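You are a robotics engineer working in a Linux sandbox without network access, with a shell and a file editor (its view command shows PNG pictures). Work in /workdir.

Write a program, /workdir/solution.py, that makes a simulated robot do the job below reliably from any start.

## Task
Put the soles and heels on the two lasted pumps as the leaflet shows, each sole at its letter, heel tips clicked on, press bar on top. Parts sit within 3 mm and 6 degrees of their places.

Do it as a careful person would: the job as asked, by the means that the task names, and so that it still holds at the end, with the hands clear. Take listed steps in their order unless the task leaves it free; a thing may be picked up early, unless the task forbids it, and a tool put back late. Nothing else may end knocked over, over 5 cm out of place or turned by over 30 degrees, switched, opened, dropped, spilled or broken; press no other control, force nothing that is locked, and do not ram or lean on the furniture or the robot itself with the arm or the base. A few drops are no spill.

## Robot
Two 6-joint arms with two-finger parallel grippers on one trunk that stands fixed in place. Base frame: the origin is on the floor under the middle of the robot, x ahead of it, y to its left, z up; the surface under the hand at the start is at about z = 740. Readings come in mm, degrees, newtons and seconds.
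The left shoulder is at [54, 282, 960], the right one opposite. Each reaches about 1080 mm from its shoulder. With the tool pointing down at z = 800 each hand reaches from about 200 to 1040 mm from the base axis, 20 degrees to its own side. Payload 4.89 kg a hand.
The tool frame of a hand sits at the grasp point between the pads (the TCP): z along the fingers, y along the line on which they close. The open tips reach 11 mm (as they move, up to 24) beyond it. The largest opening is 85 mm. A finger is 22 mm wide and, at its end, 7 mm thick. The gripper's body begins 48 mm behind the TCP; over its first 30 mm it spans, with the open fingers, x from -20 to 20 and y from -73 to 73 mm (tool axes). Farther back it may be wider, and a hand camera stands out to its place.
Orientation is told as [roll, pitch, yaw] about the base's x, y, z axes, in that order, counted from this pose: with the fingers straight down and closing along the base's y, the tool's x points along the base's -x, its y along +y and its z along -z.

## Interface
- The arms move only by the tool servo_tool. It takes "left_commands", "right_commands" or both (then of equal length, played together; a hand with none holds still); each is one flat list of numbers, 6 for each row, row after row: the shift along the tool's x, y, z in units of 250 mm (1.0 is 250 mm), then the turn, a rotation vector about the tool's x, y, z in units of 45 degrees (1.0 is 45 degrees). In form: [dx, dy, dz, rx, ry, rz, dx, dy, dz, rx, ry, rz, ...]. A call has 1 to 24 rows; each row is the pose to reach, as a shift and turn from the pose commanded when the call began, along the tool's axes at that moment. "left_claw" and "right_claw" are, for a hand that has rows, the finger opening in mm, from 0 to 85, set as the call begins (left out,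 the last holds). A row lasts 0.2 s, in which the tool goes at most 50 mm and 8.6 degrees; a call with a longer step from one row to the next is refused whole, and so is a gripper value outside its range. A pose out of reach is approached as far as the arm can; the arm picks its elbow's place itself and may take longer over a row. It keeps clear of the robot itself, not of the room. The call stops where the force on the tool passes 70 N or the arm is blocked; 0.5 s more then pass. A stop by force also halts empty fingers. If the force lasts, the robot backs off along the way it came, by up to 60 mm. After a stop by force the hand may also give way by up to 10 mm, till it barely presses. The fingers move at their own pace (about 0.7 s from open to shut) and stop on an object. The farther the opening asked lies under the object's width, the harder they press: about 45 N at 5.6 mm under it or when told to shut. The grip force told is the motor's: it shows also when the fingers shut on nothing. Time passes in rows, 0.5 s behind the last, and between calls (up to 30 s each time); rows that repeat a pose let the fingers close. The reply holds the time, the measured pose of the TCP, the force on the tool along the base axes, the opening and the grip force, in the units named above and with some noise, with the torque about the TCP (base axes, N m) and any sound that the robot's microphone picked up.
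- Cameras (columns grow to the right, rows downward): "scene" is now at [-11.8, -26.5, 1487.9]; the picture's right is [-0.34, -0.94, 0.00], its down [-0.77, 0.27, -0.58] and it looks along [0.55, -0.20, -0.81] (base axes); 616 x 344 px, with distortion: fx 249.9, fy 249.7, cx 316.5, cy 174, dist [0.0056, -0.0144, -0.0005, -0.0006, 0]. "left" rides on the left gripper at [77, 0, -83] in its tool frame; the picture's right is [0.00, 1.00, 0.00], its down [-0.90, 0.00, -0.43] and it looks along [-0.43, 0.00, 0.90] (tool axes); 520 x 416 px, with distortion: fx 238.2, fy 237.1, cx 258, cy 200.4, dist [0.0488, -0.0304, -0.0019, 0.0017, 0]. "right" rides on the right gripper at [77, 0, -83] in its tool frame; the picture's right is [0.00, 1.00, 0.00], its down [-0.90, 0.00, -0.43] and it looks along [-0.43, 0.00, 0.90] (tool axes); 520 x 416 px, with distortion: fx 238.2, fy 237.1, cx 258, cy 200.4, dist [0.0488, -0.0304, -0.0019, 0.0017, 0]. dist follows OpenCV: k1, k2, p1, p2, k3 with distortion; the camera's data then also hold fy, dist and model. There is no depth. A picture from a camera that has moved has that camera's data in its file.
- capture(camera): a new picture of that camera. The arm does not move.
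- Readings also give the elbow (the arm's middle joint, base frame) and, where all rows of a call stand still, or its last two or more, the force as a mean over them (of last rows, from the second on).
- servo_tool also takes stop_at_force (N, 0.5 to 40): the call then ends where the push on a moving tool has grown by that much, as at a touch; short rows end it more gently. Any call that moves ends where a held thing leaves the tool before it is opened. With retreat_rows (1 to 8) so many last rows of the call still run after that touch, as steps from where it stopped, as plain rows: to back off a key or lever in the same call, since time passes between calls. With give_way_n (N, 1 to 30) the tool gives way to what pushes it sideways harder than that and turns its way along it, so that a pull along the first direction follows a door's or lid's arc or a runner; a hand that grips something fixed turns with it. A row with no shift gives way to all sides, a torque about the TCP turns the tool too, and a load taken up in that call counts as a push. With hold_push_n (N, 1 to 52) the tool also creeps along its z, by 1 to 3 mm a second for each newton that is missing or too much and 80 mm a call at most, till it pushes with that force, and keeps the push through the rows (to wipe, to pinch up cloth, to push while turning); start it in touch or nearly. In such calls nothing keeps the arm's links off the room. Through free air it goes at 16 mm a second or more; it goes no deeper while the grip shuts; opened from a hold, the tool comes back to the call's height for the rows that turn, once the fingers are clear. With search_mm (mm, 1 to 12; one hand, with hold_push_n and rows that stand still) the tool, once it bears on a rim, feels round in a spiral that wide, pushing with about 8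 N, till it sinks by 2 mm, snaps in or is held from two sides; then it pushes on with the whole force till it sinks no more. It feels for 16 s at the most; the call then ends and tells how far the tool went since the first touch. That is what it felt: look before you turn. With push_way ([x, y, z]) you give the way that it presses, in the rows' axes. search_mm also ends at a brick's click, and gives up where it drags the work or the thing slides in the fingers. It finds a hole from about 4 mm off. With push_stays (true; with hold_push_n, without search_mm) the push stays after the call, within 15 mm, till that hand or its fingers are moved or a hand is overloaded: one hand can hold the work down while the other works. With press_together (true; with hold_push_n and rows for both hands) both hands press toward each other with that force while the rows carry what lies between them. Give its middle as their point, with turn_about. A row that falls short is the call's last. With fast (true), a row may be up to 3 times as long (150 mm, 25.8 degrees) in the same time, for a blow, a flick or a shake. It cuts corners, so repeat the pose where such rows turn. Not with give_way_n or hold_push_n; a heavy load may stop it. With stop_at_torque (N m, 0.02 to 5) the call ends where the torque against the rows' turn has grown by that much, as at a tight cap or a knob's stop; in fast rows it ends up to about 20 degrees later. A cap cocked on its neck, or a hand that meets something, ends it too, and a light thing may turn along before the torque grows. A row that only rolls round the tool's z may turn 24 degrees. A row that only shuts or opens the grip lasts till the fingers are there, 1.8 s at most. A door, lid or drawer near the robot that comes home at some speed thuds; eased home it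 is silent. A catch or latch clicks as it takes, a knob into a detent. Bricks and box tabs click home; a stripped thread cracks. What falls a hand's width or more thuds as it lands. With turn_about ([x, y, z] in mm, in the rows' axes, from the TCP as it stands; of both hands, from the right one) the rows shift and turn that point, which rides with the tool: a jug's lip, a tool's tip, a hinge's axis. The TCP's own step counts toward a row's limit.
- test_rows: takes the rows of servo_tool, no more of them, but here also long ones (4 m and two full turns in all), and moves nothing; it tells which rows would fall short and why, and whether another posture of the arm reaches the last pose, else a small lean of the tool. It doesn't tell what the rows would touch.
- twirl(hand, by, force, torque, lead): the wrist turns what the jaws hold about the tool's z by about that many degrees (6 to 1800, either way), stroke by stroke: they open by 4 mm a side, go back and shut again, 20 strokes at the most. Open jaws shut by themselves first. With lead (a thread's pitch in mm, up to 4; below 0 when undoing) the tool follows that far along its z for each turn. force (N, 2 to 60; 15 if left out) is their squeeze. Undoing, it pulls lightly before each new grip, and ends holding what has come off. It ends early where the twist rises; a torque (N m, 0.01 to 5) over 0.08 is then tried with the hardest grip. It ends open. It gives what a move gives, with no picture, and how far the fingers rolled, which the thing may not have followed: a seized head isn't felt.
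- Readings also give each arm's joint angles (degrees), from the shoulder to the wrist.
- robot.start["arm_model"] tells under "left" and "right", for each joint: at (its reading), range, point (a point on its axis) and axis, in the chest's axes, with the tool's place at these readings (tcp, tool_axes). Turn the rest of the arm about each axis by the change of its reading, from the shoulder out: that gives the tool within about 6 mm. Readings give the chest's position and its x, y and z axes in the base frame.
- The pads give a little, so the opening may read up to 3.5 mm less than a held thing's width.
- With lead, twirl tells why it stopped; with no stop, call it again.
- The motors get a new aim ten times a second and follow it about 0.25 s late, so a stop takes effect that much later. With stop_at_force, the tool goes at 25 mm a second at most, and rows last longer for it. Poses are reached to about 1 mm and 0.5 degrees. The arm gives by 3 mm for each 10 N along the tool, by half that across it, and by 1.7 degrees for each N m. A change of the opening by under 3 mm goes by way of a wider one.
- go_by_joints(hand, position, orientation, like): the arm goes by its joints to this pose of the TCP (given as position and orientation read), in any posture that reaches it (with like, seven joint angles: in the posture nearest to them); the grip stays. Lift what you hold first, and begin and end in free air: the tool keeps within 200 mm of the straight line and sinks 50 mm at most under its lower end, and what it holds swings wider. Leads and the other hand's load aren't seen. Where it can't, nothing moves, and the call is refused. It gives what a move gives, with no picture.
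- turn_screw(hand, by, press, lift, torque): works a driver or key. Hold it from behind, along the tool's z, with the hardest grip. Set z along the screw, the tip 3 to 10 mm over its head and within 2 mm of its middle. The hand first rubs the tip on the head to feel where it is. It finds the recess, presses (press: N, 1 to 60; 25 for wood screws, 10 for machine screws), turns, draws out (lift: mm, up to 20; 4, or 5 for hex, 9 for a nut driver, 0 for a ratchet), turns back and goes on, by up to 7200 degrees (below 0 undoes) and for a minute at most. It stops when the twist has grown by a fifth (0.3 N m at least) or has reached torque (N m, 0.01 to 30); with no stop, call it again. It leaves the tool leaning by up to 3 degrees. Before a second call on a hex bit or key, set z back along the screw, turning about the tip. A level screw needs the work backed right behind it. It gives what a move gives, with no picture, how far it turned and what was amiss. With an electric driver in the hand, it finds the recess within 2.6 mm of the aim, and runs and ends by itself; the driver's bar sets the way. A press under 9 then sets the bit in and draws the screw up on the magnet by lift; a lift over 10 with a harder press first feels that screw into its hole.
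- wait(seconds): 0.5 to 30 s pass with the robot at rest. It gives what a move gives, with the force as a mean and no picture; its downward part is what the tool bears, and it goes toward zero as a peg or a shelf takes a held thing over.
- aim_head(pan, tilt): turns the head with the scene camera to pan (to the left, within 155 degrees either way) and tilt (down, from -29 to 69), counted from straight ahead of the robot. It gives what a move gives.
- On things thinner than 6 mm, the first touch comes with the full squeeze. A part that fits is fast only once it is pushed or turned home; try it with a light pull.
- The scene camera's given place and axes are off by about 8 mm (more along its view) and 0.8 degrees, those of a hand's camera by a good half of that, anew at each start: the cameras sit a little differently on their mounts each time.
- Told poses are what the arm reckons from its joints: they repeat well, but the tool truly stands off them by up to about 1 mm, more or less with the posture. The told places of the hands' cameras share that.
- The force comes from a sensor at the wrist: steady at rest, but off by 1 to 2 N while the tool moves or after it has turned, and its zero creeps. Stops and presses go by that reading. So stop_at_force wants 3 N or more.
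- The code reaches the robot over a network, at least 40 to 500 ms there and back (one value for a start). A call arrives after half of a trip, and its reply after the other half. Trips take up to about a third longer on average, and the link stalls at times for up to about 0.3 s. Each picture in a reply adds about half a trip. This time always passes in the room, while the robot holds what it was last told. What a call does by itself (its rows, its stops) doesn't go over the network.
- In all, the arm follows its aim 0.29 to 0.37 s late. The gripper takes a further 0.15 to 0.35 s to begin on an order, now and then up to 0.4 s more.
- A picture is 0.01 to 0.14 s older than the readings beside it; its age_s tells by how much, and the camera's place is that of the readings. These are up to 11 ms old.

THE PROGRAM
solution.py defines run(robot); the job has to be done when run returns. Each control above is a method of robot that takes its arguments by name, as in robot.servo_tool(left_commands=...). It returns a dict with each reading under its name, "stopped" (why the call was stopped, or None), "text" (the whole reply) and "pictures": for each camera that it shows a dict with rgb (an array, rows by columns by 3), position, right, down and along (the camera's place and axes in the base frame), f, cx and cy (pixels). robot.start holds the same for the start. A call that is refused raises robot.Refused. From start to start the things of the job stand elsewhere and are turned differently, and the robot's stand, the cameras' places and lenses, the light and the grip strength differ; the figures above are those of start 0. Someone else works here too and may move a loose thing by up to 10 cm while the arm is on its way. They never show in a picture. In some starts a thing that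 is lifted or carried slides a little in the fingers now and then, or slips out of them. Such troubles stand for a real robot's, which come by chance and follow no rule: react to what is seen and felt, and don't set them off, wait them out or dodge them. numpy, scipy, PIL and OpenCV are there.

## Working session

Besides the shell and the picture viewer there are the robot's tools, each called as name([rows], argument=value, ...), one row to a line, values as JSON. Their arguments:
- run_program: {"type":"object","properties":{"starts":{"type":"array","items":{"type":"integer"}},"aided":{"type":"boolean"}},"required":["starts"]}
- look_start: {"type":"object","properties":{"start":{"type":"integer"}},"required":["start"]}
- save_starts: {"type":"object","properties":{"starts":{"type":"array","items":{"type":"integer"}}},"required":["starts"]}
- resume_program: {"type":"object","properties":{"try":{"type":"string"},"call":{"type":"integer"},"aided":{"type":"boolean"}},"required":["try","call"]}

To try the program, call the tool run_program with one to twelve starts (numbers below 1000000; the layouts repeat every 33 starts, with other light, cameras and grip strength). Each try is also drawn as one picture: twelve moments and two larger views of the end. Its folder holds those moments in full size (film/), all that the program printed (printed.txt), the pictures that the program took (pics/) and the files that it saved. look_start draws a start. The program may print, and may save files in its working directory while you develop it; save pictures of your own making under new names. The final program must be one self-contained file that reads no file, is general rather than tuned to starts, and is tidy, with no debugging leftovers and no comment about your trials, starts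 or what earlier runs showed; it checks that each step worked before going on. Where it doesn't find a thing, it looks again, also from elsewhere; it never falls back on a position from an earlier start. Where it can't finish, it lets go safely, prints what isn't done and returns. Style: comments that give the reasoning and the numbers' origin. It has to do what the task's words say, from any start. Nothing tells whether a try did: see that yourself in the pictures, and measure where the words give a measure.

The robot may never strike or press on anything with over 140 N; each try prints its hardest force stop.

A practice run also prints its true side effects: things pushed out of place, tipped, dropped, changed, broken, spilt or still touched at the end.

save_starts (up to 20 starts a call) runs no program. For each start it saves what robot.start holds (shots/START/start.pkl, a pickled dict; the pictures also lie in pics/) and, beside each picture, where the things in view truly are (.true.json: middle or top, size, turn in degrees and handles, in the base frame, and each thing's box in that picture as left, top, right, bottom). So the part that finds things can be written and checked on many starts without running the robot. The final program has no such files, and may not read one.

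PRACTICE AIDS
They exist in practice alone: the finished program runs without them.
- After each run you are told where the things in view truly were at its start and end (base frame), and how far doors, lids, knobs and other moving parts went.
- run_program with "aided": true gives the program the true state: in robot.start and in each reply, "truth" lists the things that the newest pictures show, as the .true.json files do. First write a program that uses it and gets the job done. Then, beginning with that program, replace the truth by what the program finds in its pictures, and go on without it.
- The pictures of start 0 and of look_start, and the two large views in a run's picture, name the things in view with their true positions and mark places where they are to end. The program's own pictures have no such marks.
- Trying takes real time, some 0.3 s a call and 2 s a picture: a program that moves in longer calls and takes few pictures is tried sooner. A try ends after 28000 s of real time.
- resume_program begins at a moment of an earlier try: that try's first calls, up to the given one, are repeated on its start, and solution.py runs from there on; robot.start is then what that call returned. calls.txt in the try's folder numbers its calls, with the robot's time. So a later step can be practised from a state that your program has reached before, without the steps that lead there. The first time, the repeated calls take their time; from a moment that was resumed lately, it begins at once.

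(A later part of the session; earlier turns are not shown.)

```bash
cd /workdir; cat src/e_scan.py src/f_arm.py
```

```text
# ------------------------------------------------------------------------------------------------
# Finding things on the bench
# ------------------------------------------------------------------------------------------------

class Scan:
    """Edges and colours of several pictures, thrown onto level planes over a part of the bench.

    A real edge falls on the same spot from every view in the plane of its own height, so a shape
    is looked for by summing along its rim through these planes.
    """
    CELL, LAYER, LAYERS = 2.0, 6.0, 10

    def __init__(self, place, pictures, low, high, kinds, floor=BENCH):
        self.pictures, self.floor = pictures, floor
        self.masks = [picture.past_shoes(place.jig, place.jig_pose) if floor == BENCH else picture.free
                      for picture in pictures]
        self.corner = np.r_[low[:2], floor + 3]
        self.steps = np.array([self.CELL, self.CELL, self.LAYER])
        self.size = np.r_[np.ceil(np.subtract(high[:2], low[:2]) / self.CELL), self.LAYERS].astype(int)
        self.grid = np.float32(np.moveaxis(np.indices(self.size[:2]), 0, -1) * self.CELL + self.corner[:2])
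        self.seen = np.zeros((self.LAYERS, *self.size[:2]), np.float32)
        self.edges = np.zeros((2, *self.seen.shape), np.float32)
        self.tints = {colour: np.zeros(self.seen.shape, np.float16)
                      for colour in {"green"} | {guise.colour for kind in kinds for guise in kind.guises}}
        for picture, mask in zip(pictures, self.masks):
            self.add(picture, mask)
        self.indoors = place.jig.room_distance(apply(inverse(place.jig_pose), np.insert(self.grid, 2, BENCH, -1))) > 2
        share = self.indoors / (self.seen + 0.01)
        self.edges *= share
        for colour, tint in self.tints.items():
            self.tints[colour] = np.uint8(tint * share * 100 + 0.5)  # per cent, to save memory

    def add(self, picture, mask):
        eye = picture.pose[:3, 3]
        height = eye[2] - BENCH
        first, last = (np.clip((eye[:2] + side * 1.4 * height - self.corner[:2]) / self.CELL, 0, self.size[:2])
                       .astype(int) for side in (-1, 1))
        if np.any(last - first < 5):
            return
        window = np.s_[first[0]:last[0], first[1]:last[1]]
        smooth = cv2.GaussianBlur(picture.opponent, (0, 0), 170 / height)
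        likenesses = [picture.likeness(colour) for colour in self.tints]
        steep = np.float32((300 / height) / (1 + np.sum((self.grid[window] - eye[:2]) ** 2, -1) / height ** 2) ** 3)
        for layer in range(self.LAYERS):
            plane = np.insert(self.grid[window], 2, self.corner[2] + layer * self.LAYER, -1)
            pixels = np.float32(picture.project(plane))
            plan = sample(smooth, pixels)
            dx, dy = (cv2.Sobel(plan, cv2.CV_32F, *order, scale=1 / 8) for order in ((0, 1), (1, 0)))
            # Twice the edge's angle, so that it doesn't matter which side is the lighter one.
            doubled = [product @ np.ones(3, np.float32) for product in (dx * dx - dy * dy, 2 * dx * dy)]
            strongest = cv2.dilate(np.hypot(*doubled), np.ones((3, 3))) + 3.5 ** 2
            weight = sample(np.float32(mask), pixels) * steep
            shares = [1] + [d / strongest for d in doubled] + [sample(likeness, pixels) for likeness in likenesses]
            for total, share in zip([self.seen, *self.edges, *self.tints.values()], shares):
                total[layer][window] += weight * share

    def read(self, volume, points):
        cells = np.moveaxis((points - self.corner) / self.steps, -1, 0)[[2, 0, 1]]
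        return ndimage.map_coordinates(volume, cells, float, order=1, mode="nearest")

    def score(self, kind, poses):
        """How well each pose's rim lies on edges and its face on the kind's colour."""
        edges = np.vstack([thinned(kind.rim, 48), thinned(kind.marks, 12)])
        rim, face = apply_each(poses, edges[:, 0]), apply_each(poses, thinned(kind.face, 24))
        along = apply_each(poses, edges[:, 1]) - poses[:, None, :3, 3]
        doubled = 2 * np.arctan2(along[..., 0], -along[..., 1])
        on_edges = self.read(self.edges[0], rim) * np.cos(doubled) + self.read(self.edges[1], rim) * np.sin(doubled)
        return on_edges.mean(1) * (0.4 + 0.006 * self.read(self.tints[kind.colour], face).mean(1))

    def sweep(self, kind):
        """Try every place, heading and rest in 4 mm steps. Gives scores with poses, the best first."""
        bins = np.float32(np.arange(8) * np.pi / 4)
        pad = int(1.5 * kind.radius / 4) + 2
        maps = [[np.int16(cv2.dilate(np.maximum(cos * np.cos(a) + sin * np.sin(a), 0), np.ones((3, 3)))[::2, ::2] * 500)
                 for a in bins] + [np.int16(tint[::2, ::2]) * 5]
                for cos, sin, tint in zip(*self.edges, self.tints[kind.colour])]
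        maps = np.pad(maps, [(0, 0), (0, 0), (pad, pad), (pad, pad)])
        rows, columns = np.array(maps.shape[2:]) - 2 * pad

        def mean(points, channels):
            total = np.zeros((rows, columns), np.int16)
            cells = np.round((points - [0, 0, 3]) / [4, 4, self.LAYER]).astype(int) + [pad, pad, 0]
            for (i, j, layer), channel in zip(cells.tolist(), channels):
                total += maps[min(max(layer, 0), self.LAYERS - 1), channel, i:i + rows, j:j + columns]
            return total * np.float32(0.002 / len(points))

        rim, face, found = thinned(kind.rim, 28), thinned(kind.face, 12), []
        for rest, lowest in itertools.product(kind.rests, (0,) if kind.colour == "board" else (0, 7, 14)):
            for heading in np.linspace(0, 360, int(kind.radius * 1.2), endpoint=False):
                pose = flat([0, 0, lowest - apply(rest, kind.skin)[:, 2].min()], heading) @ rest
                pose[:2, 3] -= apply(pose, kind.centre)[:2]
                along = rim[:, 1] @ pose[:2, :3].T
                points, ways = apply(pose, rim[:, 0]), np.arctan2(along[:, 0], -along[:, 1]) * 8 / np.pi
                ways = np.round(ways).astype(int) % 8
                # Both sides have to match, or any straight edge would get half the score.
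                scores = np.sqrt(mean(points[:14], ways[:14]) * mean(points[14:], ways[14:]))
                scores *= 0.4 + 0.6 * mean(apply(pose, face), itertools.repeat(8))
                for _ in range(2):
                    _, best, _, (j, i) = cv2.minMaxLoc(scores)
                    found.append((best, shift(*self.corner[:2] + [4 * i, 4 * j], self.floor) @ pose))
                    cv2.circle(scores, (j, i), 6, 0, -1)
        return sorted(found, key=lambda item: -item[0])

    def polish(self, kind, pose):
        """Climb to the best score nearby, with ever smaller random changes of all six coordinates."""
        random = np.random.default_rng(0)
        half = (kind.body.high - kind.body.low) / 2
        usual = np.r_[2, 2, 3, np.degrees([2.5 / half[1], 3.5 / half[0], 2.5 / half[0]])]
        if kind.colour == "board":
            usual[2:5] = 0
        for size in (1.3, 1, 1, 0.7, 0.5, 0.35, 0.25):
            steps = random.normal(size=(120, 6)) * usual * size * (random.random((120, 6)) < 0.6)
            steps[0] = 0
            poses = np.tile(np.eye(4), (len(steps), 1, 1))
            poses[:, :3, :3] = Rotation.from_rotvec(steps[:, 3:], degrees=True).as_matrix()
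            poses[:, :3, 3] = steps[:, :3] + kind.centre - poses[:, :3, :3] @ kind.centre
            poses = pose @ poses
            poses[:, 2, 3] = np.maximum(poses[:, 2, 3], self.floor - (poses[:, 2, :3] @ kind.skin.T).min(1))
            scores = self.score(kind, poses)
            pose = poses[scores.argmax()]
        return scores.max(), pose

    def verify(self, kind, pose, tilt=10):
        """Fit the shape to the pictures that show it best, and rate it by edges, marks and colour."""
        face = apply(pose, kind.face)
        ratings = [picture.shows(picture.project(face), mask).mean() * unit(picture.pose[:3, 3] - face[0])[2]
                   / np.linalg.norm(picture.pose[:3, 3] - face[0]) for picture, mask in zip(self.pictures, self.masks)]
        best = [i for i in np.argsort(ratings)[::-1][:5] if ratings[i] >= 0.3 * max(ratings)]
        pictures, masks = [self.pictures[i] for i in best], [self.masks[i] for i in best]
        spread = (10, 10, 0.5, 0.1, 0.1, 10) if kind.colour == "board" else (10, 10, 10, tilt, tilt, 10)
        pose, merit = fit(kind, pose, pictures, (3, 2, 1.5, 1.5), spread, masks)
        if len(kind.marks):
            merit *= 0.6 + 0.4 * min(support(kind.marks, pose, pictures, masks) / 0.7, 1)
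        if kind is TIP and support(np.vstack(hole_rims(TIP.body.high[2])), pose, pictures, masks) > 0.4:
            merit *= 0.7  # its sockets show, so it is on its back
        colour = self.read(self.tints[kind.colour], apply(pose, kind.face)).mean() / 100
        sunk = self.floor - apply(pose, kind.skin)[:, 2].min()  # a flatter look-alike fits only there
        return Thing(kind, pose, merit * min(0.3 + colour, 1) * np.interp(sunk, (3, 10), (1, 0.7)))

    def candidates(self, kind, places=4):
        return sorted((thing for guise in kind.guises for thing in self.sightings(guise, places)),
                      key=lambda thing: -thing.merit)

    def sightings(self, kind, places):
        """The likeliest few places of the kind, each with its rival ways of lying there."""
        groups = []
        for score, pose in self.sweep(kind):
            if score < 0.25:
                break
            group = next((g for g in groups if gap(g[0][1], pose, kind.centre)[0] < 0.6 * kind.radius), None)
            if group is None and len(groups) < places:
                groups.append([(score, pose)])
            elif group and len(group) < 8 and score > 0.75 * group[0][0]:
                apart = np.array([np.abs(apply(p - pose, kind.skin)).max() for _, p in group])
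                if apart.min() > 9 and np.sum(apart < 0.5 * kind.radius) < 3:
                    group.append((score, pose))
        found = []
        for group in groups:
            rivals = [self.polish(kind, pose) for _, pose in group]
            enough = max(0.15, 0.75 * max(score for score, _ in rivals))
            found += [self.verify(kind, pose) for score, pose in rivals if score >= enough]
        return found

    def clutter(self, known):
        """Whatever else hides the bench from all views, as boxes as high as it could be."""
        hidden = (self.tints["green"] < 15) & (self.seen > 0.3) & self.indoors
        for thing in known:
            plane = np.insert(self.grid, 2, thing.centre[2], -1)
            hidden &= thing.kind.body.across(apply(inverse(thing.pose), plane)) > 10
        count, labels = cv2.connectedComponents(cv2.morphologyEx(np.uint8(hidden[0]), cv2.MORPH_OPEN, np.ones((7, 7))))
        heights, found = np.cumprod(hidden, 0).sum(0) * self.LAYER, []
        for cells in (labels == k for k in range(1, count)):
            middle, size, heading = cv2.minAreaRect(self.grid[cells])
            height = np.percentile(heights[cells], 80)
            outline = rectangle(-0.5, 0.5, -0.5, 0.5) * np.add(size, 4)
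            box = Slab(outline, 0, height + 6 if height < self.LAYERS * self.LAYER else 110)
            found.append(Thing(Kind("clutter", None, [box], spacing=20), flat([*middle, BENCH], heading)))
        return found


# ------------------------------------------------------------------------------------------------
# The arms
# ------------------------------------------------------------------------------------------------

DOWN = np.diag([-1.0, 1.0, -1.0, 1.0])  # the tool at orientation [0, 0, 0]
# Link lengths, from the arm model that the robot tells.
UPPER_ARM, FOREARM, WRIST_SIDE, WRIST_LINK, WRIST_TO_TCP = 425.0, 392.0, 134.0, 100.0, 242.0
ROLL_LIMIT = 168.0  # the last joint ends at 175


class Hand:
    """One arm: what it was told, what it reads, and where its links stand for a pose of the tool."""

    def __init__(self, robot, name, events):
        self.robot, self.name, self.events = robot, name, events
        self.side = 1 if name == "left" else -1
        self.base = np.add(robot.start["chest position"], robot.start["arm_model"][name]["point"][0])
        self.mount_error = np.eye(4)
        self.offset = np.zeros(3)  # makes this arm's reckoning agree with the other's
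        self.greens = []  # the bench's colour in each of this camera's pictures
        self.grip = None  # while it holds something
        self.shunned = []  # places of the wrist that the arm failed to reach
        self.read(robot.start)
        self.claw = 85.0

    def read(self, reply):
        self.reply = reply
        self.pose = shift(np.add(reply[self.name + "_position"], self.offset))
        self.pose[:3, :3] = (Rotation.from_euler("xyz", reply[self.name + "_orientation"], degrees=True).as_matrix()
                             @ DOWN[:3, :3])
        self.opening = float(reply[self.name + "_grip_width"])
        self.force = np.array(reply[self.name + "_wrist_force"], float)
        self.events += [str(reply[key]) for key in ("heard", "stopped") if reply.get(key)]

    def correct(self, offset):
        self.offset = self.offset + offset
        self.pose = shift(offset) @ self.pose

    def look(self):
        return Picture(self.robot.capture(camera=self.name)["pictures"][self.name], self)

    def play(self, poses, **options):
        """Run through the poses, a row each. Gives the reason if that was stopped."""
        for first in range(0, max(len(poses) - 1, 1), 23):  # each further call begins with the last one's end
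            if first and max(gap(self.pose, poses[first])) > 12:
                return "it fell short"
            rows = [inverse(self.pose) @ pose for pose in poses[first:first + 24]]
            numbers = np.concatenate([np.r_[row[:3, 3] / 250, rotation_vector(row) / 45] for row in rows])
            try:
                self.read(self.robot.servo_tool(**{self.name + "_commands": numbers.tolist()}, **options))
            except self.robot.Refused as refusal:
                return str(refusal)
            if self.reply["stopped"]:
                return self.reply["stopped"]
        return None

    def set_claw(self, opening):
        self.claw = float(np.clip(opening, 0, 85))
        self.play([self.pose], **{self.name + "_claw": self.claw})

    def feel(self, goal, force, stride=1.5, way=-UP):
        """Go slowly along a line to the goal, till something pushes back. Says whether that happened."""
        left = max((goal - self.pose)[:3, 3] @ unit(way), 0)
        rests = np.linspace(left, 0, int(left / stride) + 2)[1:]
        return bool(self.play([shift(-rest * unit(way)) @ goal for rest in rests], stop_at_force=force))

    def push(self, force, **options):
        self.play([self.pose] * 4, hold_push_n=force, push_way=(-UP @ self.pose[:3, :3]).tolist(), **options)

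    def rise(self, height, step=15.0):
        self.play(self.line(shift(height * UP) @ self.pose, step))

    def line(self, goal, step=40.0, twist=8.0):
        """Rows along the straight way to the goal."""
        distance, degrees = gap(self.pose, goal)
        count = int(max(1, np.ceil(distance / step), np.ceil(degrees / twist)))
        way = inverse(self.pose) @ goal
        return [self.pose @ shift(way[:3, 3] * k / count) @ turn(rotation_vector(way) * k / count)
                for k in range(1, count + 1)]

    def wrist_axes(self, position, pointing):
        """The wrist's centre, the normal of the arm's plane, and the last but one joint's axis."""
        wrist = position - WRIST_TO_TCP * pointing - self.base
        out = np.maximum(np.hypot(wrist[..., 0], wrist[..., 1]), WRIST_SIDE + 1)
        bearing = np.arctan2(wrist[..., 1], wrist[..., 0]) + self.side * np.arcsin(WRIST_SIDE / out)
        normal = np.stack([-np.sin(bearing), np.cos(bearing), 0 * bearing], -1)
        return wrist, normal, unit(np.cross(pointing, normal))

    def posture(self, poses):
        """For poses of the tool: balls that hold the links, the last joint's angle, and the leeway left."""
        position, pointing = poses[..., :3, 3], poses[..., :3, 2]
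        wrist, normal, axis = self.wrist_axes(position, pointing)
        knuckle = wrist - WRIST_LINK * axis
        end = knuckle + self.side * 127 * normal  # of the forearm
        ahead = np.cross(normal, UP)
        out = np.sum(end * ahead, -1)
        span = np.hypot(out, end[..., 2])
        raised = np.arctan2(end[..., 2], out) + np.arccos(np.clip(
            (UPPER_ARM ** 2 + span ** 2 - FOREARM ** 2) / (2 * UPPER_ARM * span), -1, 1))
        elbow = UPPER_ARM * (np.cos(raised)[..., None] * ahead + np.sin(raised)[..., None] * UP)
        roll = np.degrees(np.arctan2(np.sum(poses[..., :3, 1] * axis, -1), -np.sum(poses[..., :3, 0] * axis, -1)))
        # Neither stretched nor folded up, and away from the wrist's singular posture.
        leeway = np.min([805 - span, span - 215, out - 130, 2 * (ROLL_LIMIT - np.abs(roll)),
                         200 * (0.9 - np.abs(np.sum(pointing * normal, -1)))], 0)
        balls = np.stack([elbow, (elbow + end) / 2, end, knuckle, wrist, wrist + 60 * pointing,
                          wrist + 115 * pointing], -2) + self.base
        return balls, roll, leeway

    BALL_RADII = np.array([70, 45, 60, 60, 60, 44, 46.0])

    def with_roll(self, position, pointing, roll):
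        """The tool pose that has this angle of the last joint."""
        pointing = unit(pointing)
        axis = self.wrist_axes(np.asarray(position, float), pointing)[2]
        pose = shift(position)
        pose[:3, :3] = np.c_[-axis, np.cross(axis, pointing), pointing]
        return pose @ turn([0, 0, roll])

    def sweep(self, start, goal, step=45.0):
        """Rows from one pose to another, turning the way round that the last joint allows."""
        rolls = self.posture(np.array([start, goal]))[1]
        count = int(max(1, gap(start, goal)[0] / step + 1, abs(rolls[1] - rolls[0]) / 10))
        while True:
            poses = [self.with_roll(start[:3, 3] * (1 - t) + goal[:3, 3] * t, start[:3, 2] * (1 - t) + goal[:3, 2] * t,
                                    rolls[0] * (1 - t) + rolls[1] * t) for t in np.linspace(0, 1, count + 1)]
            widest = max(gap(a, b)[1] for a, b in zip(poses, poses[1:]))
            if widest < 8.3:
                return poses[1:]
            count = int(count * widest / 8.2) + 1
```

```bash
cd /workdir; cat dev/g6.py dev/g7.py dev/g8.py; echo ------; cat dev/flip2.py; echo -----; cat dev/g1.py dev/g2.py dev/ds.py; cat dev/trace.py
```

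```text
import sys;sys.path.insert(0,'dev')
from g2 import *
import rec,glob
def sets(*runs):
  for f in sorted(sum((glob.glob(f'runs/{r}*/sets.pkl') for r in runs),[])):
    R=rec.load(f.split('/')[1])[1]
    for s in pickle.load(open(f,'rb')):
        s['run']=f.split('/')[1];s['pics']=[Lite(list(R[i][2]['pictures'].values())[0]['file'],l,p) for i,l,p in s['pics']];s['flipped']=s['truth'] and s['truth'][0]['tilt']>90
        yield s
if __name__=='__main__':
    rows=[]
    for s in sets('030'):
        if s['kind']=='heel trim' and s['pics'] and len(rows)<5:
            row=[]
            for p in s['pics']:
                c=p.project(apply(s['pose'],TRIM.centre));t=cv2.getRectSubPix(p.rgb[...,::-1].copy(),(170,170),tuple(map(float,c)));t=cv2.resize(t,(210,210),interpolation=cv2.INTER_CUBIC)
                cv2.putText(t,f"{s['run'][9:]} {s['n']} {'FLIP' if s['flipped'] else 'up'}",(1,12),0,.45,(0,255,0),1);row.append(t)
            rows.append(np.hstack(row))
    cv2.imwrite('dev/sheet_g6.png',np.vstack(rows))
import sys;sys.path.insert(0,'dev')
from g6 import *
def est(pose,pics,mode,detail=False):
    step=np.zeros(9);E=TRIM.edges if 'h' in mode else TRIM.edges[:2*len(TRIM.rim)]
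    for reach in(4,2.5,1.5,1.5):
        found=[]
        for p in pics:
            e=p.find_edges(E,nudged(pose,step,TRIM.centre),reach);keep=e.trust>=1
            if 'u' in mode:keep&=e.points[:,2]>2
            if 'g' in mode:keep&=sample(cv2.dilate(p.rgb[...,0],np.ones((5,5))),e.pixels[None])[0]<245
            found.append(Edges(*(a[keep] for a in e)))
        J=Edges(*map(np.concatenate,zip(*found)))
        def errors(x):
            moved=nudged(pose,x,TRIM.centre);out=[]
            for p,e in zip(pics,found):
                q=e.points.copy();outer=TRIM.body.across(q)>-2;q[outer,:2]*=1+np.where(q[outer,2:]>2,x[7],x[8])/23.5
                out.append(p.misfit(e._replace(points=q),moved))
            return x[6]*J.outward+np.concatenate(out)
        step,err=solve(errors,step,np.r_[(10,)*6,0.7 if 'n' not in mode else .001,3,3],J.trust*J.clear,reach/2.5)
    return '%5.2f %5.2f %5.2f'%(step[7],step[8],step[6])+(' z%.1f'%nudged(pose,step,TRIM.centre)[2,3] if detail else '')
if __name__=='__main__':
  modes=('hg','g','hug','ugn');print(' '*22,*[f'{m:^19}' for m in modes])
  for s in sets(*sys.argv[1:]):
    if s['kind']=='heel trim' and s['pics']:
        print(s['run'][9:],'%3d'%s['n'],'FLIP' if s['flipped'] else 'up  ',s['H'],'%3d'%s['a'],' | '.join(est(s['pose'],s['pics'],m,m=='ugn') for m in modes))
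import sys;sys.path.insert(0,'dev')
from g6 import *
def grain(kind,pose,picture,S,M=3,C=.06):
    x,y=np.meshgrid(*[np.arange(-kind.radius,kind.radius,0.5)]*2);points=np.stack([x,y,kind.body.top(x)],-1)
    pixels=picture.project(apply(pose,points));inside=np.float32((kind.body.across(points)<-M))
    light=np.log(sample(picture.opponent[...,0].copy(),pixels)+2)*inside
    f,c=(cv2.GaussianBlur(light,(0,0),s)/(cv2.GaussianBlur(inside,(0,0),s)+1e-6) for s in S)
    g=(f-c)*inside
    return np.tanh(g/(2*np.median(np.abs(g[inside>0]))))
def alike(a,b):return float(cv2.matchTemplate(a,b[2:-2,2:-2],cv2.TM_CCORR_NORMED).max())
SS=[s for s in sets('030') if s['kind']!='heel trim' and s['pics']]
P=[(d,[Lite(*p) for p in d['pics']]) for d in D if d['kind']=='grip pad' and abs(d['pose'][2,3]-754)<3.5 or d['kind']=='cork filler' and d['run'][:3]=='030']
for d,pics in P:
    for p in pics:p.rgb=None;p.opponent=p.opponent[...,:1].copy()
for S in((1.4,7),(2,7),(2,10),(1.4,5)):
    print(S);ref={};mut={'L':[],'R':[]};allL=[]
    for d,pics in P:
        if abs(d['pose'][2,3]-754)>3.5:continue
        g=[grain(K[d['kind']],d['pose'],p,S) for p in pics];side='L' if d['pose'][1,3]>-300 else 'R'
        if d['kind']=='grip pad':mut[side].append(alike(g[0],sum(g[1:])))
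        if side=='L':ref[d['run'],d['kind']]=sum(g);d['kind']=='grip pad' and allL.append(sum(g))
    for k in mut:print('  mutual',k,np.percentile(mut[k],[0,10,50,90,100]).round(2))
    for s in SS:
        if s['pose'][2,3]>750:continue
        g=[grain(K[s['kind']],fit(K[s['kind']],s['pose'],s['pics'])[0],p,S) for p in s['pics']]
        print('   ',s['run'][9:],s['n'],s['kind'],'y%.0f'%s['pose'][1,3],'FLIP' if s['flipped'] else 'up','direct %.2f mutual %.2f'%(alike(ref[s['run'],s['kind']],sum(g)),alike(sum(g[::2]),sum(g[1::2]))),np.percentile([alike(r,sum(g)) for r in allL],[0,50,100]).round(2) if s['kind']=='grip pad' else '')
------

# ---- dev experiment: turn thin parts over, with close views of both faces ----
def _back(kind):
    g=rolled(kind,180)
    if kind is not TRIM:g.marks=kind.marks;g.edges=kind.edges
    return g
_SETS=[]
def _views(W,t):
    h=W.right;top=apply(t.pose,t.kind.centre);best=None
    for H in (108,120,135,150,170):
        for a in (0,180,90,270):
            base=flat(top+H*UP,heading_of(t.pose)+a)@DOWN@shift(12,0,0)
            ps=np.array([base@shift(x,y,0)@shift(-MOUNT[:3,3]) for x,y in((0,-70),(0,-35),(0,0),(0,35),(0,70),(55,0))])
            if W.clearance(h,ps,(85,)).min()>8:best=ps;break
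        if best is not None:break
    pics=[]
    if t.kind is not TRIM and best is not None:best=best[1:4]
    for p in best if best is not None else ():
        W.move(h,p,85);q=h.look();pics.append((len(_REC)-1,q.lens,q.pose))
    tr=[x for x in (_REC[-1][2].get('truth') or []) if x['name']==t.kind.name and np.linalg.norm(x['centre']-t.centre)<20]
    _SETS.append(dict(n=len(_REC),kind=t.kind.name,pose=t.pose,pics=pics,truth=tr,H=H,a=a));_pk.dump(_SETS,open('sets.pkl','wb'))
    _log('PRINT set',_t(t),H,a,[x['tilt'] for x in tr])
_survey=Cobbler.survey;_conf=Cobbler.confirm;_LIE=[0]
def _cf(W,h,t):
    n=_conf(W,h,t)
    if n.kind in(CORK,PAD,TRIM):
        F=turn([180,0,0],n.kind.centre);up=n.pose if n.pose[2,2]>0 else n.pose@F
        n=W.things[-1]=Thing(_back(n.kind),up@F,n.merit) if _LIE[0] is n.kind else Thing(n.kind,up,n.merit)
    return n
Cobbler.confirm=_cf
def _sv(W):
    _survey(W);Cobbler.survey=_survey
    for k,side,times in ((TRIM,1,2),(TRIM,-1,2),(PAD,1,1),(PAD,-1,1),(CORK,1,1)):
        try:
            t=max(W.loose(k),key=lambda t:(abs(t.centre[2]-756)<4,side*t.centre[1]))
            for i in range(times+1):
                _LIE[0]=0;t=W.confirm(W.right,t);_views(W,t)
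                if i==times:break
                _LIE[0]=k;g=W.take(t,None);W.free_hands();t=W.things[-1] if g.kind is k else min(W.loose(k),key=lambda o:np.linalg.norm(o.centre-t.centre))
        except Setback as e:
            _log('PRINT',e)
            with contextlib.suppress(Setback):W.free_hands()
    raise Setback('experiment over')
Cobbler.survey=_sv
-----
"""Dataset of close looks at thin parts: light pictures + fitted pose."""
import sys;sys.path.insert(0,'dev')
from ds import *
class Lite(Picture):
    def __init__(s,p):s.rgb,s.hand,s.lens,s.told,s.free=p.rgb,None,p.lens,p.pose,p.free
out=[]
for r in runs(*sys.argv[1:]):
  try:
    for n,what,kind,st,caps,l in r.looks():
        if what!='close' or kind not in(CORK,PAD,TRIM):continue
        pics=[r.pic(i) for i in caps[-3:] if i>n-7];c=np.array(nums(l)[0]);h=float(re.search(r'\)h(\S+)',l)[1])
        pose=flat(c,h)@shift(-kind.centre);pose,share=fit(kind,pose,pics,(5,4,2.5,1.5,1.5))
        out.append(dict(run=r.d,n=n,kind=kind.name,step=st.name,pose=pose,share=share,pics=[(r.R[i][2]['pictures'][p.hand.name]['file'],p.lens,p.pose) for i,p in zip([i for i in caps[-3:] if i>n-7],pics)]))
  except Exception as e:print(r.d,repr(e))
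pickle.dump(out,open('dev/thin.pkl','wb'));print(len(out))
import sys,pickle;sys.path.insert(0,'dev')
from sol import *
D=pickle.load(open('dev/thin.pkl','rb'));K={k.name:k for k in STOCK}
class Lite(Picture):
    def __init__(s,f,lens,pose):
        s.rgb,s.hand,s.lens,s.told=cv2.imread(f)[...,::-1].copy(),None,lens,pose;s.free=np.ones(s.rgb.shape[:2],np.uint8);s.opponent=s.rgb.astype(np.float32)@OPPONENT.T
def rect(p,kind,pose,res=0.4,R=28):
    g=np.arange(-R,R+.01,res);X,Y=np.meshgrid(g,g[::-1]);P=np.stack([X,Y,0*X+kind.body.high[2]],-1)
    return cv2.remap(np.float32(p.rgb),np.float32(p.project(apply(pose,P))),None,cv2.INTER_CUBIC),kind.body.across(P)<-2
if __name__=='__main__':
    rows=[]
    for run,k in(('022_start149','grip pad'),('025_start204','grip pad'),('026_start213','grip pad'),('023_start186','heel trim'),('026_start225','heel trim'),('025_start204','cork filler'),('026_start213','cork filler')):
        row=[]
        for d in D:
            if d['run']==run and d['kind']==k:
                for p in d['pics'][-2:]:
                    im,m=rect(Lite(*p),K[k],d['pose']);g=cv2.GaussianBlur(im.mean(2),(0,0),1.5);mu,sd=g[m].mean(),g[m].std()
                    w=cv2.GaussianBlur(np.float32(m),(0,0),14);hp=g-cv2.GaussianBlur(g*m,(0,0),14)/(w+1e-6);sd=np.median(abs(hp[m]))*1.5
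                    t=np.uint8(np.clip(128+hp/(sd+1e-6)*40,0,255))*m;t=cv2.cvtColor(t,cv2.COLOR_GRAY2BGR)
                    cv2.putText(t,f"{run[9:]} #{d['n']} {d['step'][-1]} {mu:.0f}/{sd:.1f}",(1,10),0,.36,(0,255,0),1);row.append(t)
        rows.append(np.hstack((row+[row[0]*0]*9)[:9]))
    cv2.imwrite('dev/sheet_g2.png',np.vstack(rows))
"""Run(d): pictures and logged looks of a recorded run, with the current sources"""
import sys,re,os,pickle,glob;sys.path.insert(0,'/workdir/dev')
import rec,sol
from viz import *
np.set_printoptions(precision=2,suppress=True,linewidth=170)
K={k.name:k for k in STOCK};_J=Jig();sol.Jig=lambda:_J
class Run:
    def __init__(s,d):
        s.d=d;s.start,s.R=rec.load(d);s.W=W=Cobbler(s);s.log=open(f'/workdir/runs/{d}/log.txt').read().split('\n')
        s.H={h.name:h for h in W.hands};fn=f'/workdir/runs/{d}/cal.pkl'
        n=int(next(l for l in s.log if ' jig ' in l).split()[0])
        if not os.path.exists(fn):
            W.jig_pose=spot_jig(Picture(s.start['pictures']['scene']),W.jig,shift(600,0,835),560,8)[0]
            for h in W.hands:
                pose,_=calibrate(h,[s.pic(i) for i in s.captures(0,n) if s.R[i][1]['camera']==h.name],W.jig,W.jig_pose)
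                if h is W.right:W.jig_pose=pose
                h.correct(apply(W.jig_pose,W.jig.centre)-apply(pose,W.jig.centre))
            for i in s.captures(n,n+28):s.pic(i)
            pickle.dump((W.jig_pose,[(h.mount_error,h.offset,h.greens) for h in W.hands]),open(fn,'wb'))
        W.jig_pose,C=pickle.load(open(fn,'rb'))
        for h,c in zip(W.hands,C):h.mount_error,h.offset,h.greens=c
    def captures(s,a,b):return [i for i in range(a,min(b,len(s.R))) if s.R[i][0]=='capture']
    def pic(s,i):
        h=s.H[s.R[i][1]['camera']];j=i
        while s.R[j][0]!='servo_tool':j-=1
        h.read(s.R[j][2]);p=dict(s.R[i][2]['pictures'][h.name]);p['rgb']=cv2.imread(p['file'])[...,::-1].copy()
        return Picture(p,h)
    def truth(s,i,name):return [t for t in s.R[i][2].get('truth') or [] if t['name']==name]
    def looks(s):
        """(call, 'close'|'inspect', kind, step, capture indices, line)"""
        steps={x.name:x for x in leaflet()};prev=0
        for l in s.log:
            w=l.split()
            if len(w)<2 or not w[0].isdigit():continue
            n=int(w[0])
            if w[1]=='STEP':st=steps[' '.join(w[2:-1])]
            if w[1]=='inspect':yield n,'inspect',st.kind,st,s.captures(prev,n),l
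            if w[1]=='close' and w[3]!='None':yield n,'close',K[w[3]+' '+w[4]],st,s.captures(prev,n),l
            prev=n
def runs(*prefixes):
    for p in prefixes:
        for d in sorted(glob.glob(f'/workdir/runs/{p}*/log.txt')):yield Run(d.split('/')[-2])
def nums(l):return [[float(x) for x in g.split()] for g in re.findall(r'\(([-\d. ]+)\)',l)]

# ---- dev wrapper: log and record ----
import pickle as _pk, time as _tm, traceback as _tb
_LOG=[];_REC=[]
def _f(v,n=1):return '('+' '.join(f'{x:.{n}f}' for x in np.ravel(v))+')'
def _p(T):return _f(T[:3,3])+_f(rotation_vector(T))
def _t(t):return f'{t.kind.name} {t.merit:.2f}{_f(t.centre,0)}h{heading_of(t.pose):.0f} t{angle(t.pose[:3,2],UP):.0f}' if t else 'None'
def _log(*a):_LOG.append(f'{len(_REC)} '+' '.join(str(x) for x in a))
_print=print
def print(*a):_log('PRINT',*a);a[0].startswith(('All','Stop')) and _print(a[0][:60])
def _g(g):
    if not g:return 'None'
    return f"{g.hand.name[0]} c{g.cost:.1f} tip{_f(apply(g.tool,[0,0,finger_reach(g.width)]))} z{_f(g.tool[:3,2],2)} x{_f(g.tool[:3,0],1)} w{g.width:.0f}/{g.opening:.0f} drop {g.drop} out{_f(g.way_out[1],0)}"
def _wrap(cls,name,after=None,before=None):
    f=getattr(cls,name,None)
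    if f is None:return
    def g(*a,**k):
        try:m=before(*a,**k) if before else None
        except Exception as e:m=None;_log('PRINT wrap: ',name,repr(e))
        r=f(*a,**k)
        try:after and after(r,m,*a,**k)
        except Exception as e:_log('PRINT wrap: ',name,repr(e))
        return r
    setattr(cls,name,g)
_W=[]
def _tr(k,T):
    c=apply(T,k.centre+([0,0,12.5] if k is BAR else 0));ts=[t for t in (_REC[-1][2].get('truth') or []) if t['name']==k.name]
    if not ts:return ''
    t=min(ts,key=lambda t:np.linalg.norm(t['centre']-c))
    if np.linalg.norm(t['centre']-c)>60:return ''
    return 'true'+_f(t['centre']-c)+'y%.0f t%s'%((t['yaw']+(0 if k is BAR else 90)-heading_of(T)+180)%360-180,t.get('tilt'))
def _play(r,m,h,poses,**o):
    claw=o.pop(h.name+'_claw',None)
    if not(o or r or (claw is not None and len(poses)==1 and claw<85)):return
    W=_W[0];x=''
    if h.grip and h.grip.goal is not None:g=h.grip;x='part'+_p(inverse(g.goal)@h.pose@inverse(g.tool))
    _log('   play',h.name[0],len(poses),'claw %.0f'%claw if claw is not None else '',*[f'{k[:9]}={v}' for k,v in o.items() if k!='push_way'],'STOP '+r[:60] if r else '','off'+_f(h.pose[:3,3]-poses[-1][:3,3]),'F'+_f(h.force),'w',h.opening,x,*[f'{k}={v}' for k,v in h.reply.items() if 'sound' in k or 'heard' in k])
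_wrap(Hand,'play',_play)
_wrap(Cobbler,'__init__',lambda r,m,W,*a:_W.insert(0,W))
_wrap(Cobbler,'find_jig',lambda r,m,W:_log('jig',_p(W.jig_pose),*[_p(h.mount_error)+_f(h.offset) for h in W.hands]))
_wrap(Cobbler,'survey',lambda r,m,W:_log('survey',' | '.join(_t(t) for t in W.things if not t.fitted and t.kind.name!='clutter')))
_wrap(Cobbler,'look_around',lambda r,m,W,*a,**k:_log('around',' | '.join(_t(t) for t in W.things if t not in m)),lambda W,*a,**k:list(W.things))
_wrap(Cobbler,'do',None,lambda W,s:_log('STEP',s.name,round(_tm.process_time())))
_wrap(Cobbler,'look_closely',lambda r,m,W,h,t,**k:None if t.fitted else _log(' close',h.name[0],_t(r),_tr(r.kind,r.pose) if r else ''))
_wrap(Cobbler,'pick',None,lambda W,t,g:_log(' pick',_g(g)))
_wrap(Cobbler,'free_spot',lambda r,m,*a:_log(' spot',_p(r[0]),'tilt %.0f'%angle(r[0][:3,2],UP)))
_fit=fit;_last=[0,0]
def fit(*a,**k):
    r=_fit(*a,**k);_last[0]=max(_last[0],r[1]);_last[1]+=1;return r
def _s0(W,g,*a):_last[:]=[0,0];return g.tool
_wrap(Cobbler,"sight",lambda r,m,W,g,*a:_log('  sight %.2f/%d'%tuple(_last),_p(m@inverse(g.tool)),'SLID' if r else '',_tr(g.kind,g.hand.pose@inverse(g.tool))),_s0)
_wrap(Cobbler,'inspect',lambda r,m,W,s,*a:_log(' inspect',_p(shift(-s.kind.centre)@inverse(s.goal)@s.thing.pose@shift(s.kind.centre)),round(s.thing.merit,2),_tr(s.kind,s.goal)))
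_wrap(Cobbler,'gauge',lambda r,m,W,s:_log(' gauge %.2f'%r,_tr(s.kind,s.goal)))
_wrap(Cobbler,'touch',lambda r,m,W,s,*a:_log('   play touch %.2f'%r))
_wrap(Hand,'rise',lambda r,m,h,d,*a:d<3 and _log('   play rise %.2f %.2f'%(d,h.pose[2,3]-m),_f(h.force)),lambda h,*a:h.pose[2,3])
for _n in('square_up','press','lay_down','rake'):_wrap(Cobbler,_n,None,lambda W,*a,_n=_n:_log(' '+_n.upper()))
class _Spy:
    def __init__(s,r):s._r=r
    def __getattr__(s,n):
        f=getattr(s._r,n)
        if n in('start','Refused'):return f
        def g(**k):
            r=f(**k);c=dict(r)
            if c.get('pictures'):c['pictures']={a:dict(b,rgb=None) for a,b in c['pictures'].items()}
            _REC.append((n,k,c));return r
        return g
_run=run
def run(robot):
    try:_run(_Spy(robot))
    except Exception:
        _LOG.append(_tb.format_exc());_print("CRASH",_tb.format_exc()[-300:])
    finally:
        open('log.txt','w').write('\n'.join(_LOG)+'\n')
        if 'replay' not in type(robot).__dict__:_pk.dump((robot.start,_REC),open('rec.pkl','wb'))
```

```bash
cd /workdir; sed -i 's/steps={x.name:x for x in leaflet()};prev=0/steps={x.name:x for x in leaflet()};prev=0;st=leaflet()[0]/' dev/ds.py; ls runs | cut -c1-3 | uniq -c | tail -12; export OMP_NUM_THREADS=1; timeout 550 python dev/g1.py 022 023 025 026 030
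```

```text
      1 019
     12 020
     12 021
     12 022
     12 023
      3 024
     12 025
     12 026
     12 027
     12 028
      4 029
      3 030
387
```

```bash
cd /workdir; export OMP_NUM_THREADS=1; timeout 550 python dev/g8.py
```

```text
(1.4, 7)
  mutual L [0.17 0.3  0.5  0.69 0.8 ]
  mutual R [-0.02  0.01  0.08  0.17  0.46]
    300 241 grip pad y220 up direct 0.75 mutual 0.53 [0.48 0.71 0.83]
    300 274 grip pad y-141 up direct 0.14 mutual 0.22 [-0.06  0.06  0.17]
    300 318 cork filler y253 FLIP direct 0.10 mutual 0.93 
    303 229 grip pad y234 FLIP direct 0.09 mutual 0.46 [-0.06  0.05  0.13]
    303 262 grip pad y-520 up direct 0.08 mutual 0.09 [-0.08  0.04  0.18]
    303 300 cork filler y-9 FLIP direct 0.08 mutual 0.91 
    314 243 grip pad y257 FLIP direct -0.01 mutual 0.71 [-0.14 -0.    0.07]
    314 283 grip pad y-240 up direct 0.05 mutual 0.03 [-0.    0.05  0.12]
    314 328 cork filler y29 FLIP direct 0.10 mutual 0.94 
(2, 7)
  mutual L [0.22 0.35 0.53 0.73 0.84]
  mutual R [-0.03 -0.01  0.11  0.22  0.56]
    300 241 grip pad y220 up direct 0.78 mutual 0.53 [0.54 0.75 0.85]
    300 274 grip pad y-141 up direct 0.18 mutual 0.30 [-0.1   0.06  0.21]
    300 318 cork filler y253 FLIP direct 0.10 mutual 0.92 
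    303 229 grip pad y234 FLIP direct 0.11 mutual 0.45 [-0.08  0.06  0.16]
    303 262 grip pad y-520 up direct 0.05 mutual 0.17 [-0.12  0.05  0.21]
    303 300 cork filler y-9 FLIP direct 0.05 mutual 0.87 
    314 243 grip pad y257 FLIP direct -0.02 mutual 0.73 [-0.18 -0.01  0.08]
    314 283 grip pad y-240 up direct 0.07 mutual 0.04 [-0.01  0.05  0.14]
    314 328 cork filler y29 FLIP direct 0.11 mutual 0.93 
(2, 10)
  mutual L [0.02 0.26 0.54 0.73 0.85]
  mutual R [-0.11 -0.01  0.15  0.3   0.78]
    300 241 grip pad y220 up direct 0.79 mutual 0.54 [0.51 0.74 0.85]
    300 274 grip pad y-141 up direct 0.32 mutual 0.45 [-0.19  0.1   0.32]
    300 318 cork filler y253 FLIP direct 0.07 mutual 0.88 
    303 229 grip pad y234 FLIP direct 0.20 mutual 0.43 [-0.11  0.11  0.27]
    303 262 grip pad y-520 up direct -0.06 mutual 0.26 [-0.23 -0.01  0.25]
    303 300 cork filler y-9 FLIP direct 0.03 mutual 0.72 
    314 243 grip pad y257 FLIP direct -0.03 mutual 0.80 [-0.24 -0.07  0.14]
    314 283 grip pad y-240 up direct 0.10 mutual -0.02 [-0.01  0.09  0.2 ]
    314 328 cork filler y29 FLIP direct 0.11 mutual 0.86 
(1.4, 5)
  mutual L [0.12 0.26 0.46 0.69 0.77]
  mutual R [-0.01  0.01  0.07  0.15  0.23]
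    300 241 grip pad y220 up direct 0.73 mutual 0.55 [0.42 0.68 0.81]
    300 274 grip pad y-141 up direct 0.07 mutual 0.11 [-0.02  0.05  0.13]
    300 318 cork filler y253 FLIP direct 0.11 mutual 0.95 
    303 229 grip pad y234 FLIP direct 0.06 mutual 0.51 [-0.03  0.03  0.08]
    303 262 grip pad y-520 up direct 0.13 mutual 0.06 [-0.02  0.06  0.16]
    303 300 cork filler y-9 FLIP direct 0.10 mutual 0.95 
    314 243 grip pad y257 FLIP direct -0.01 mutual 0.70 [-0.07  0.02  0.07]
    314 283 grip pad y-240 up direct 0.04 mutual 0.05 [-0.01  0.04  0.11]
    314 328 cork filler y29 FLIP direct 0.11 mutual 0.96 
```

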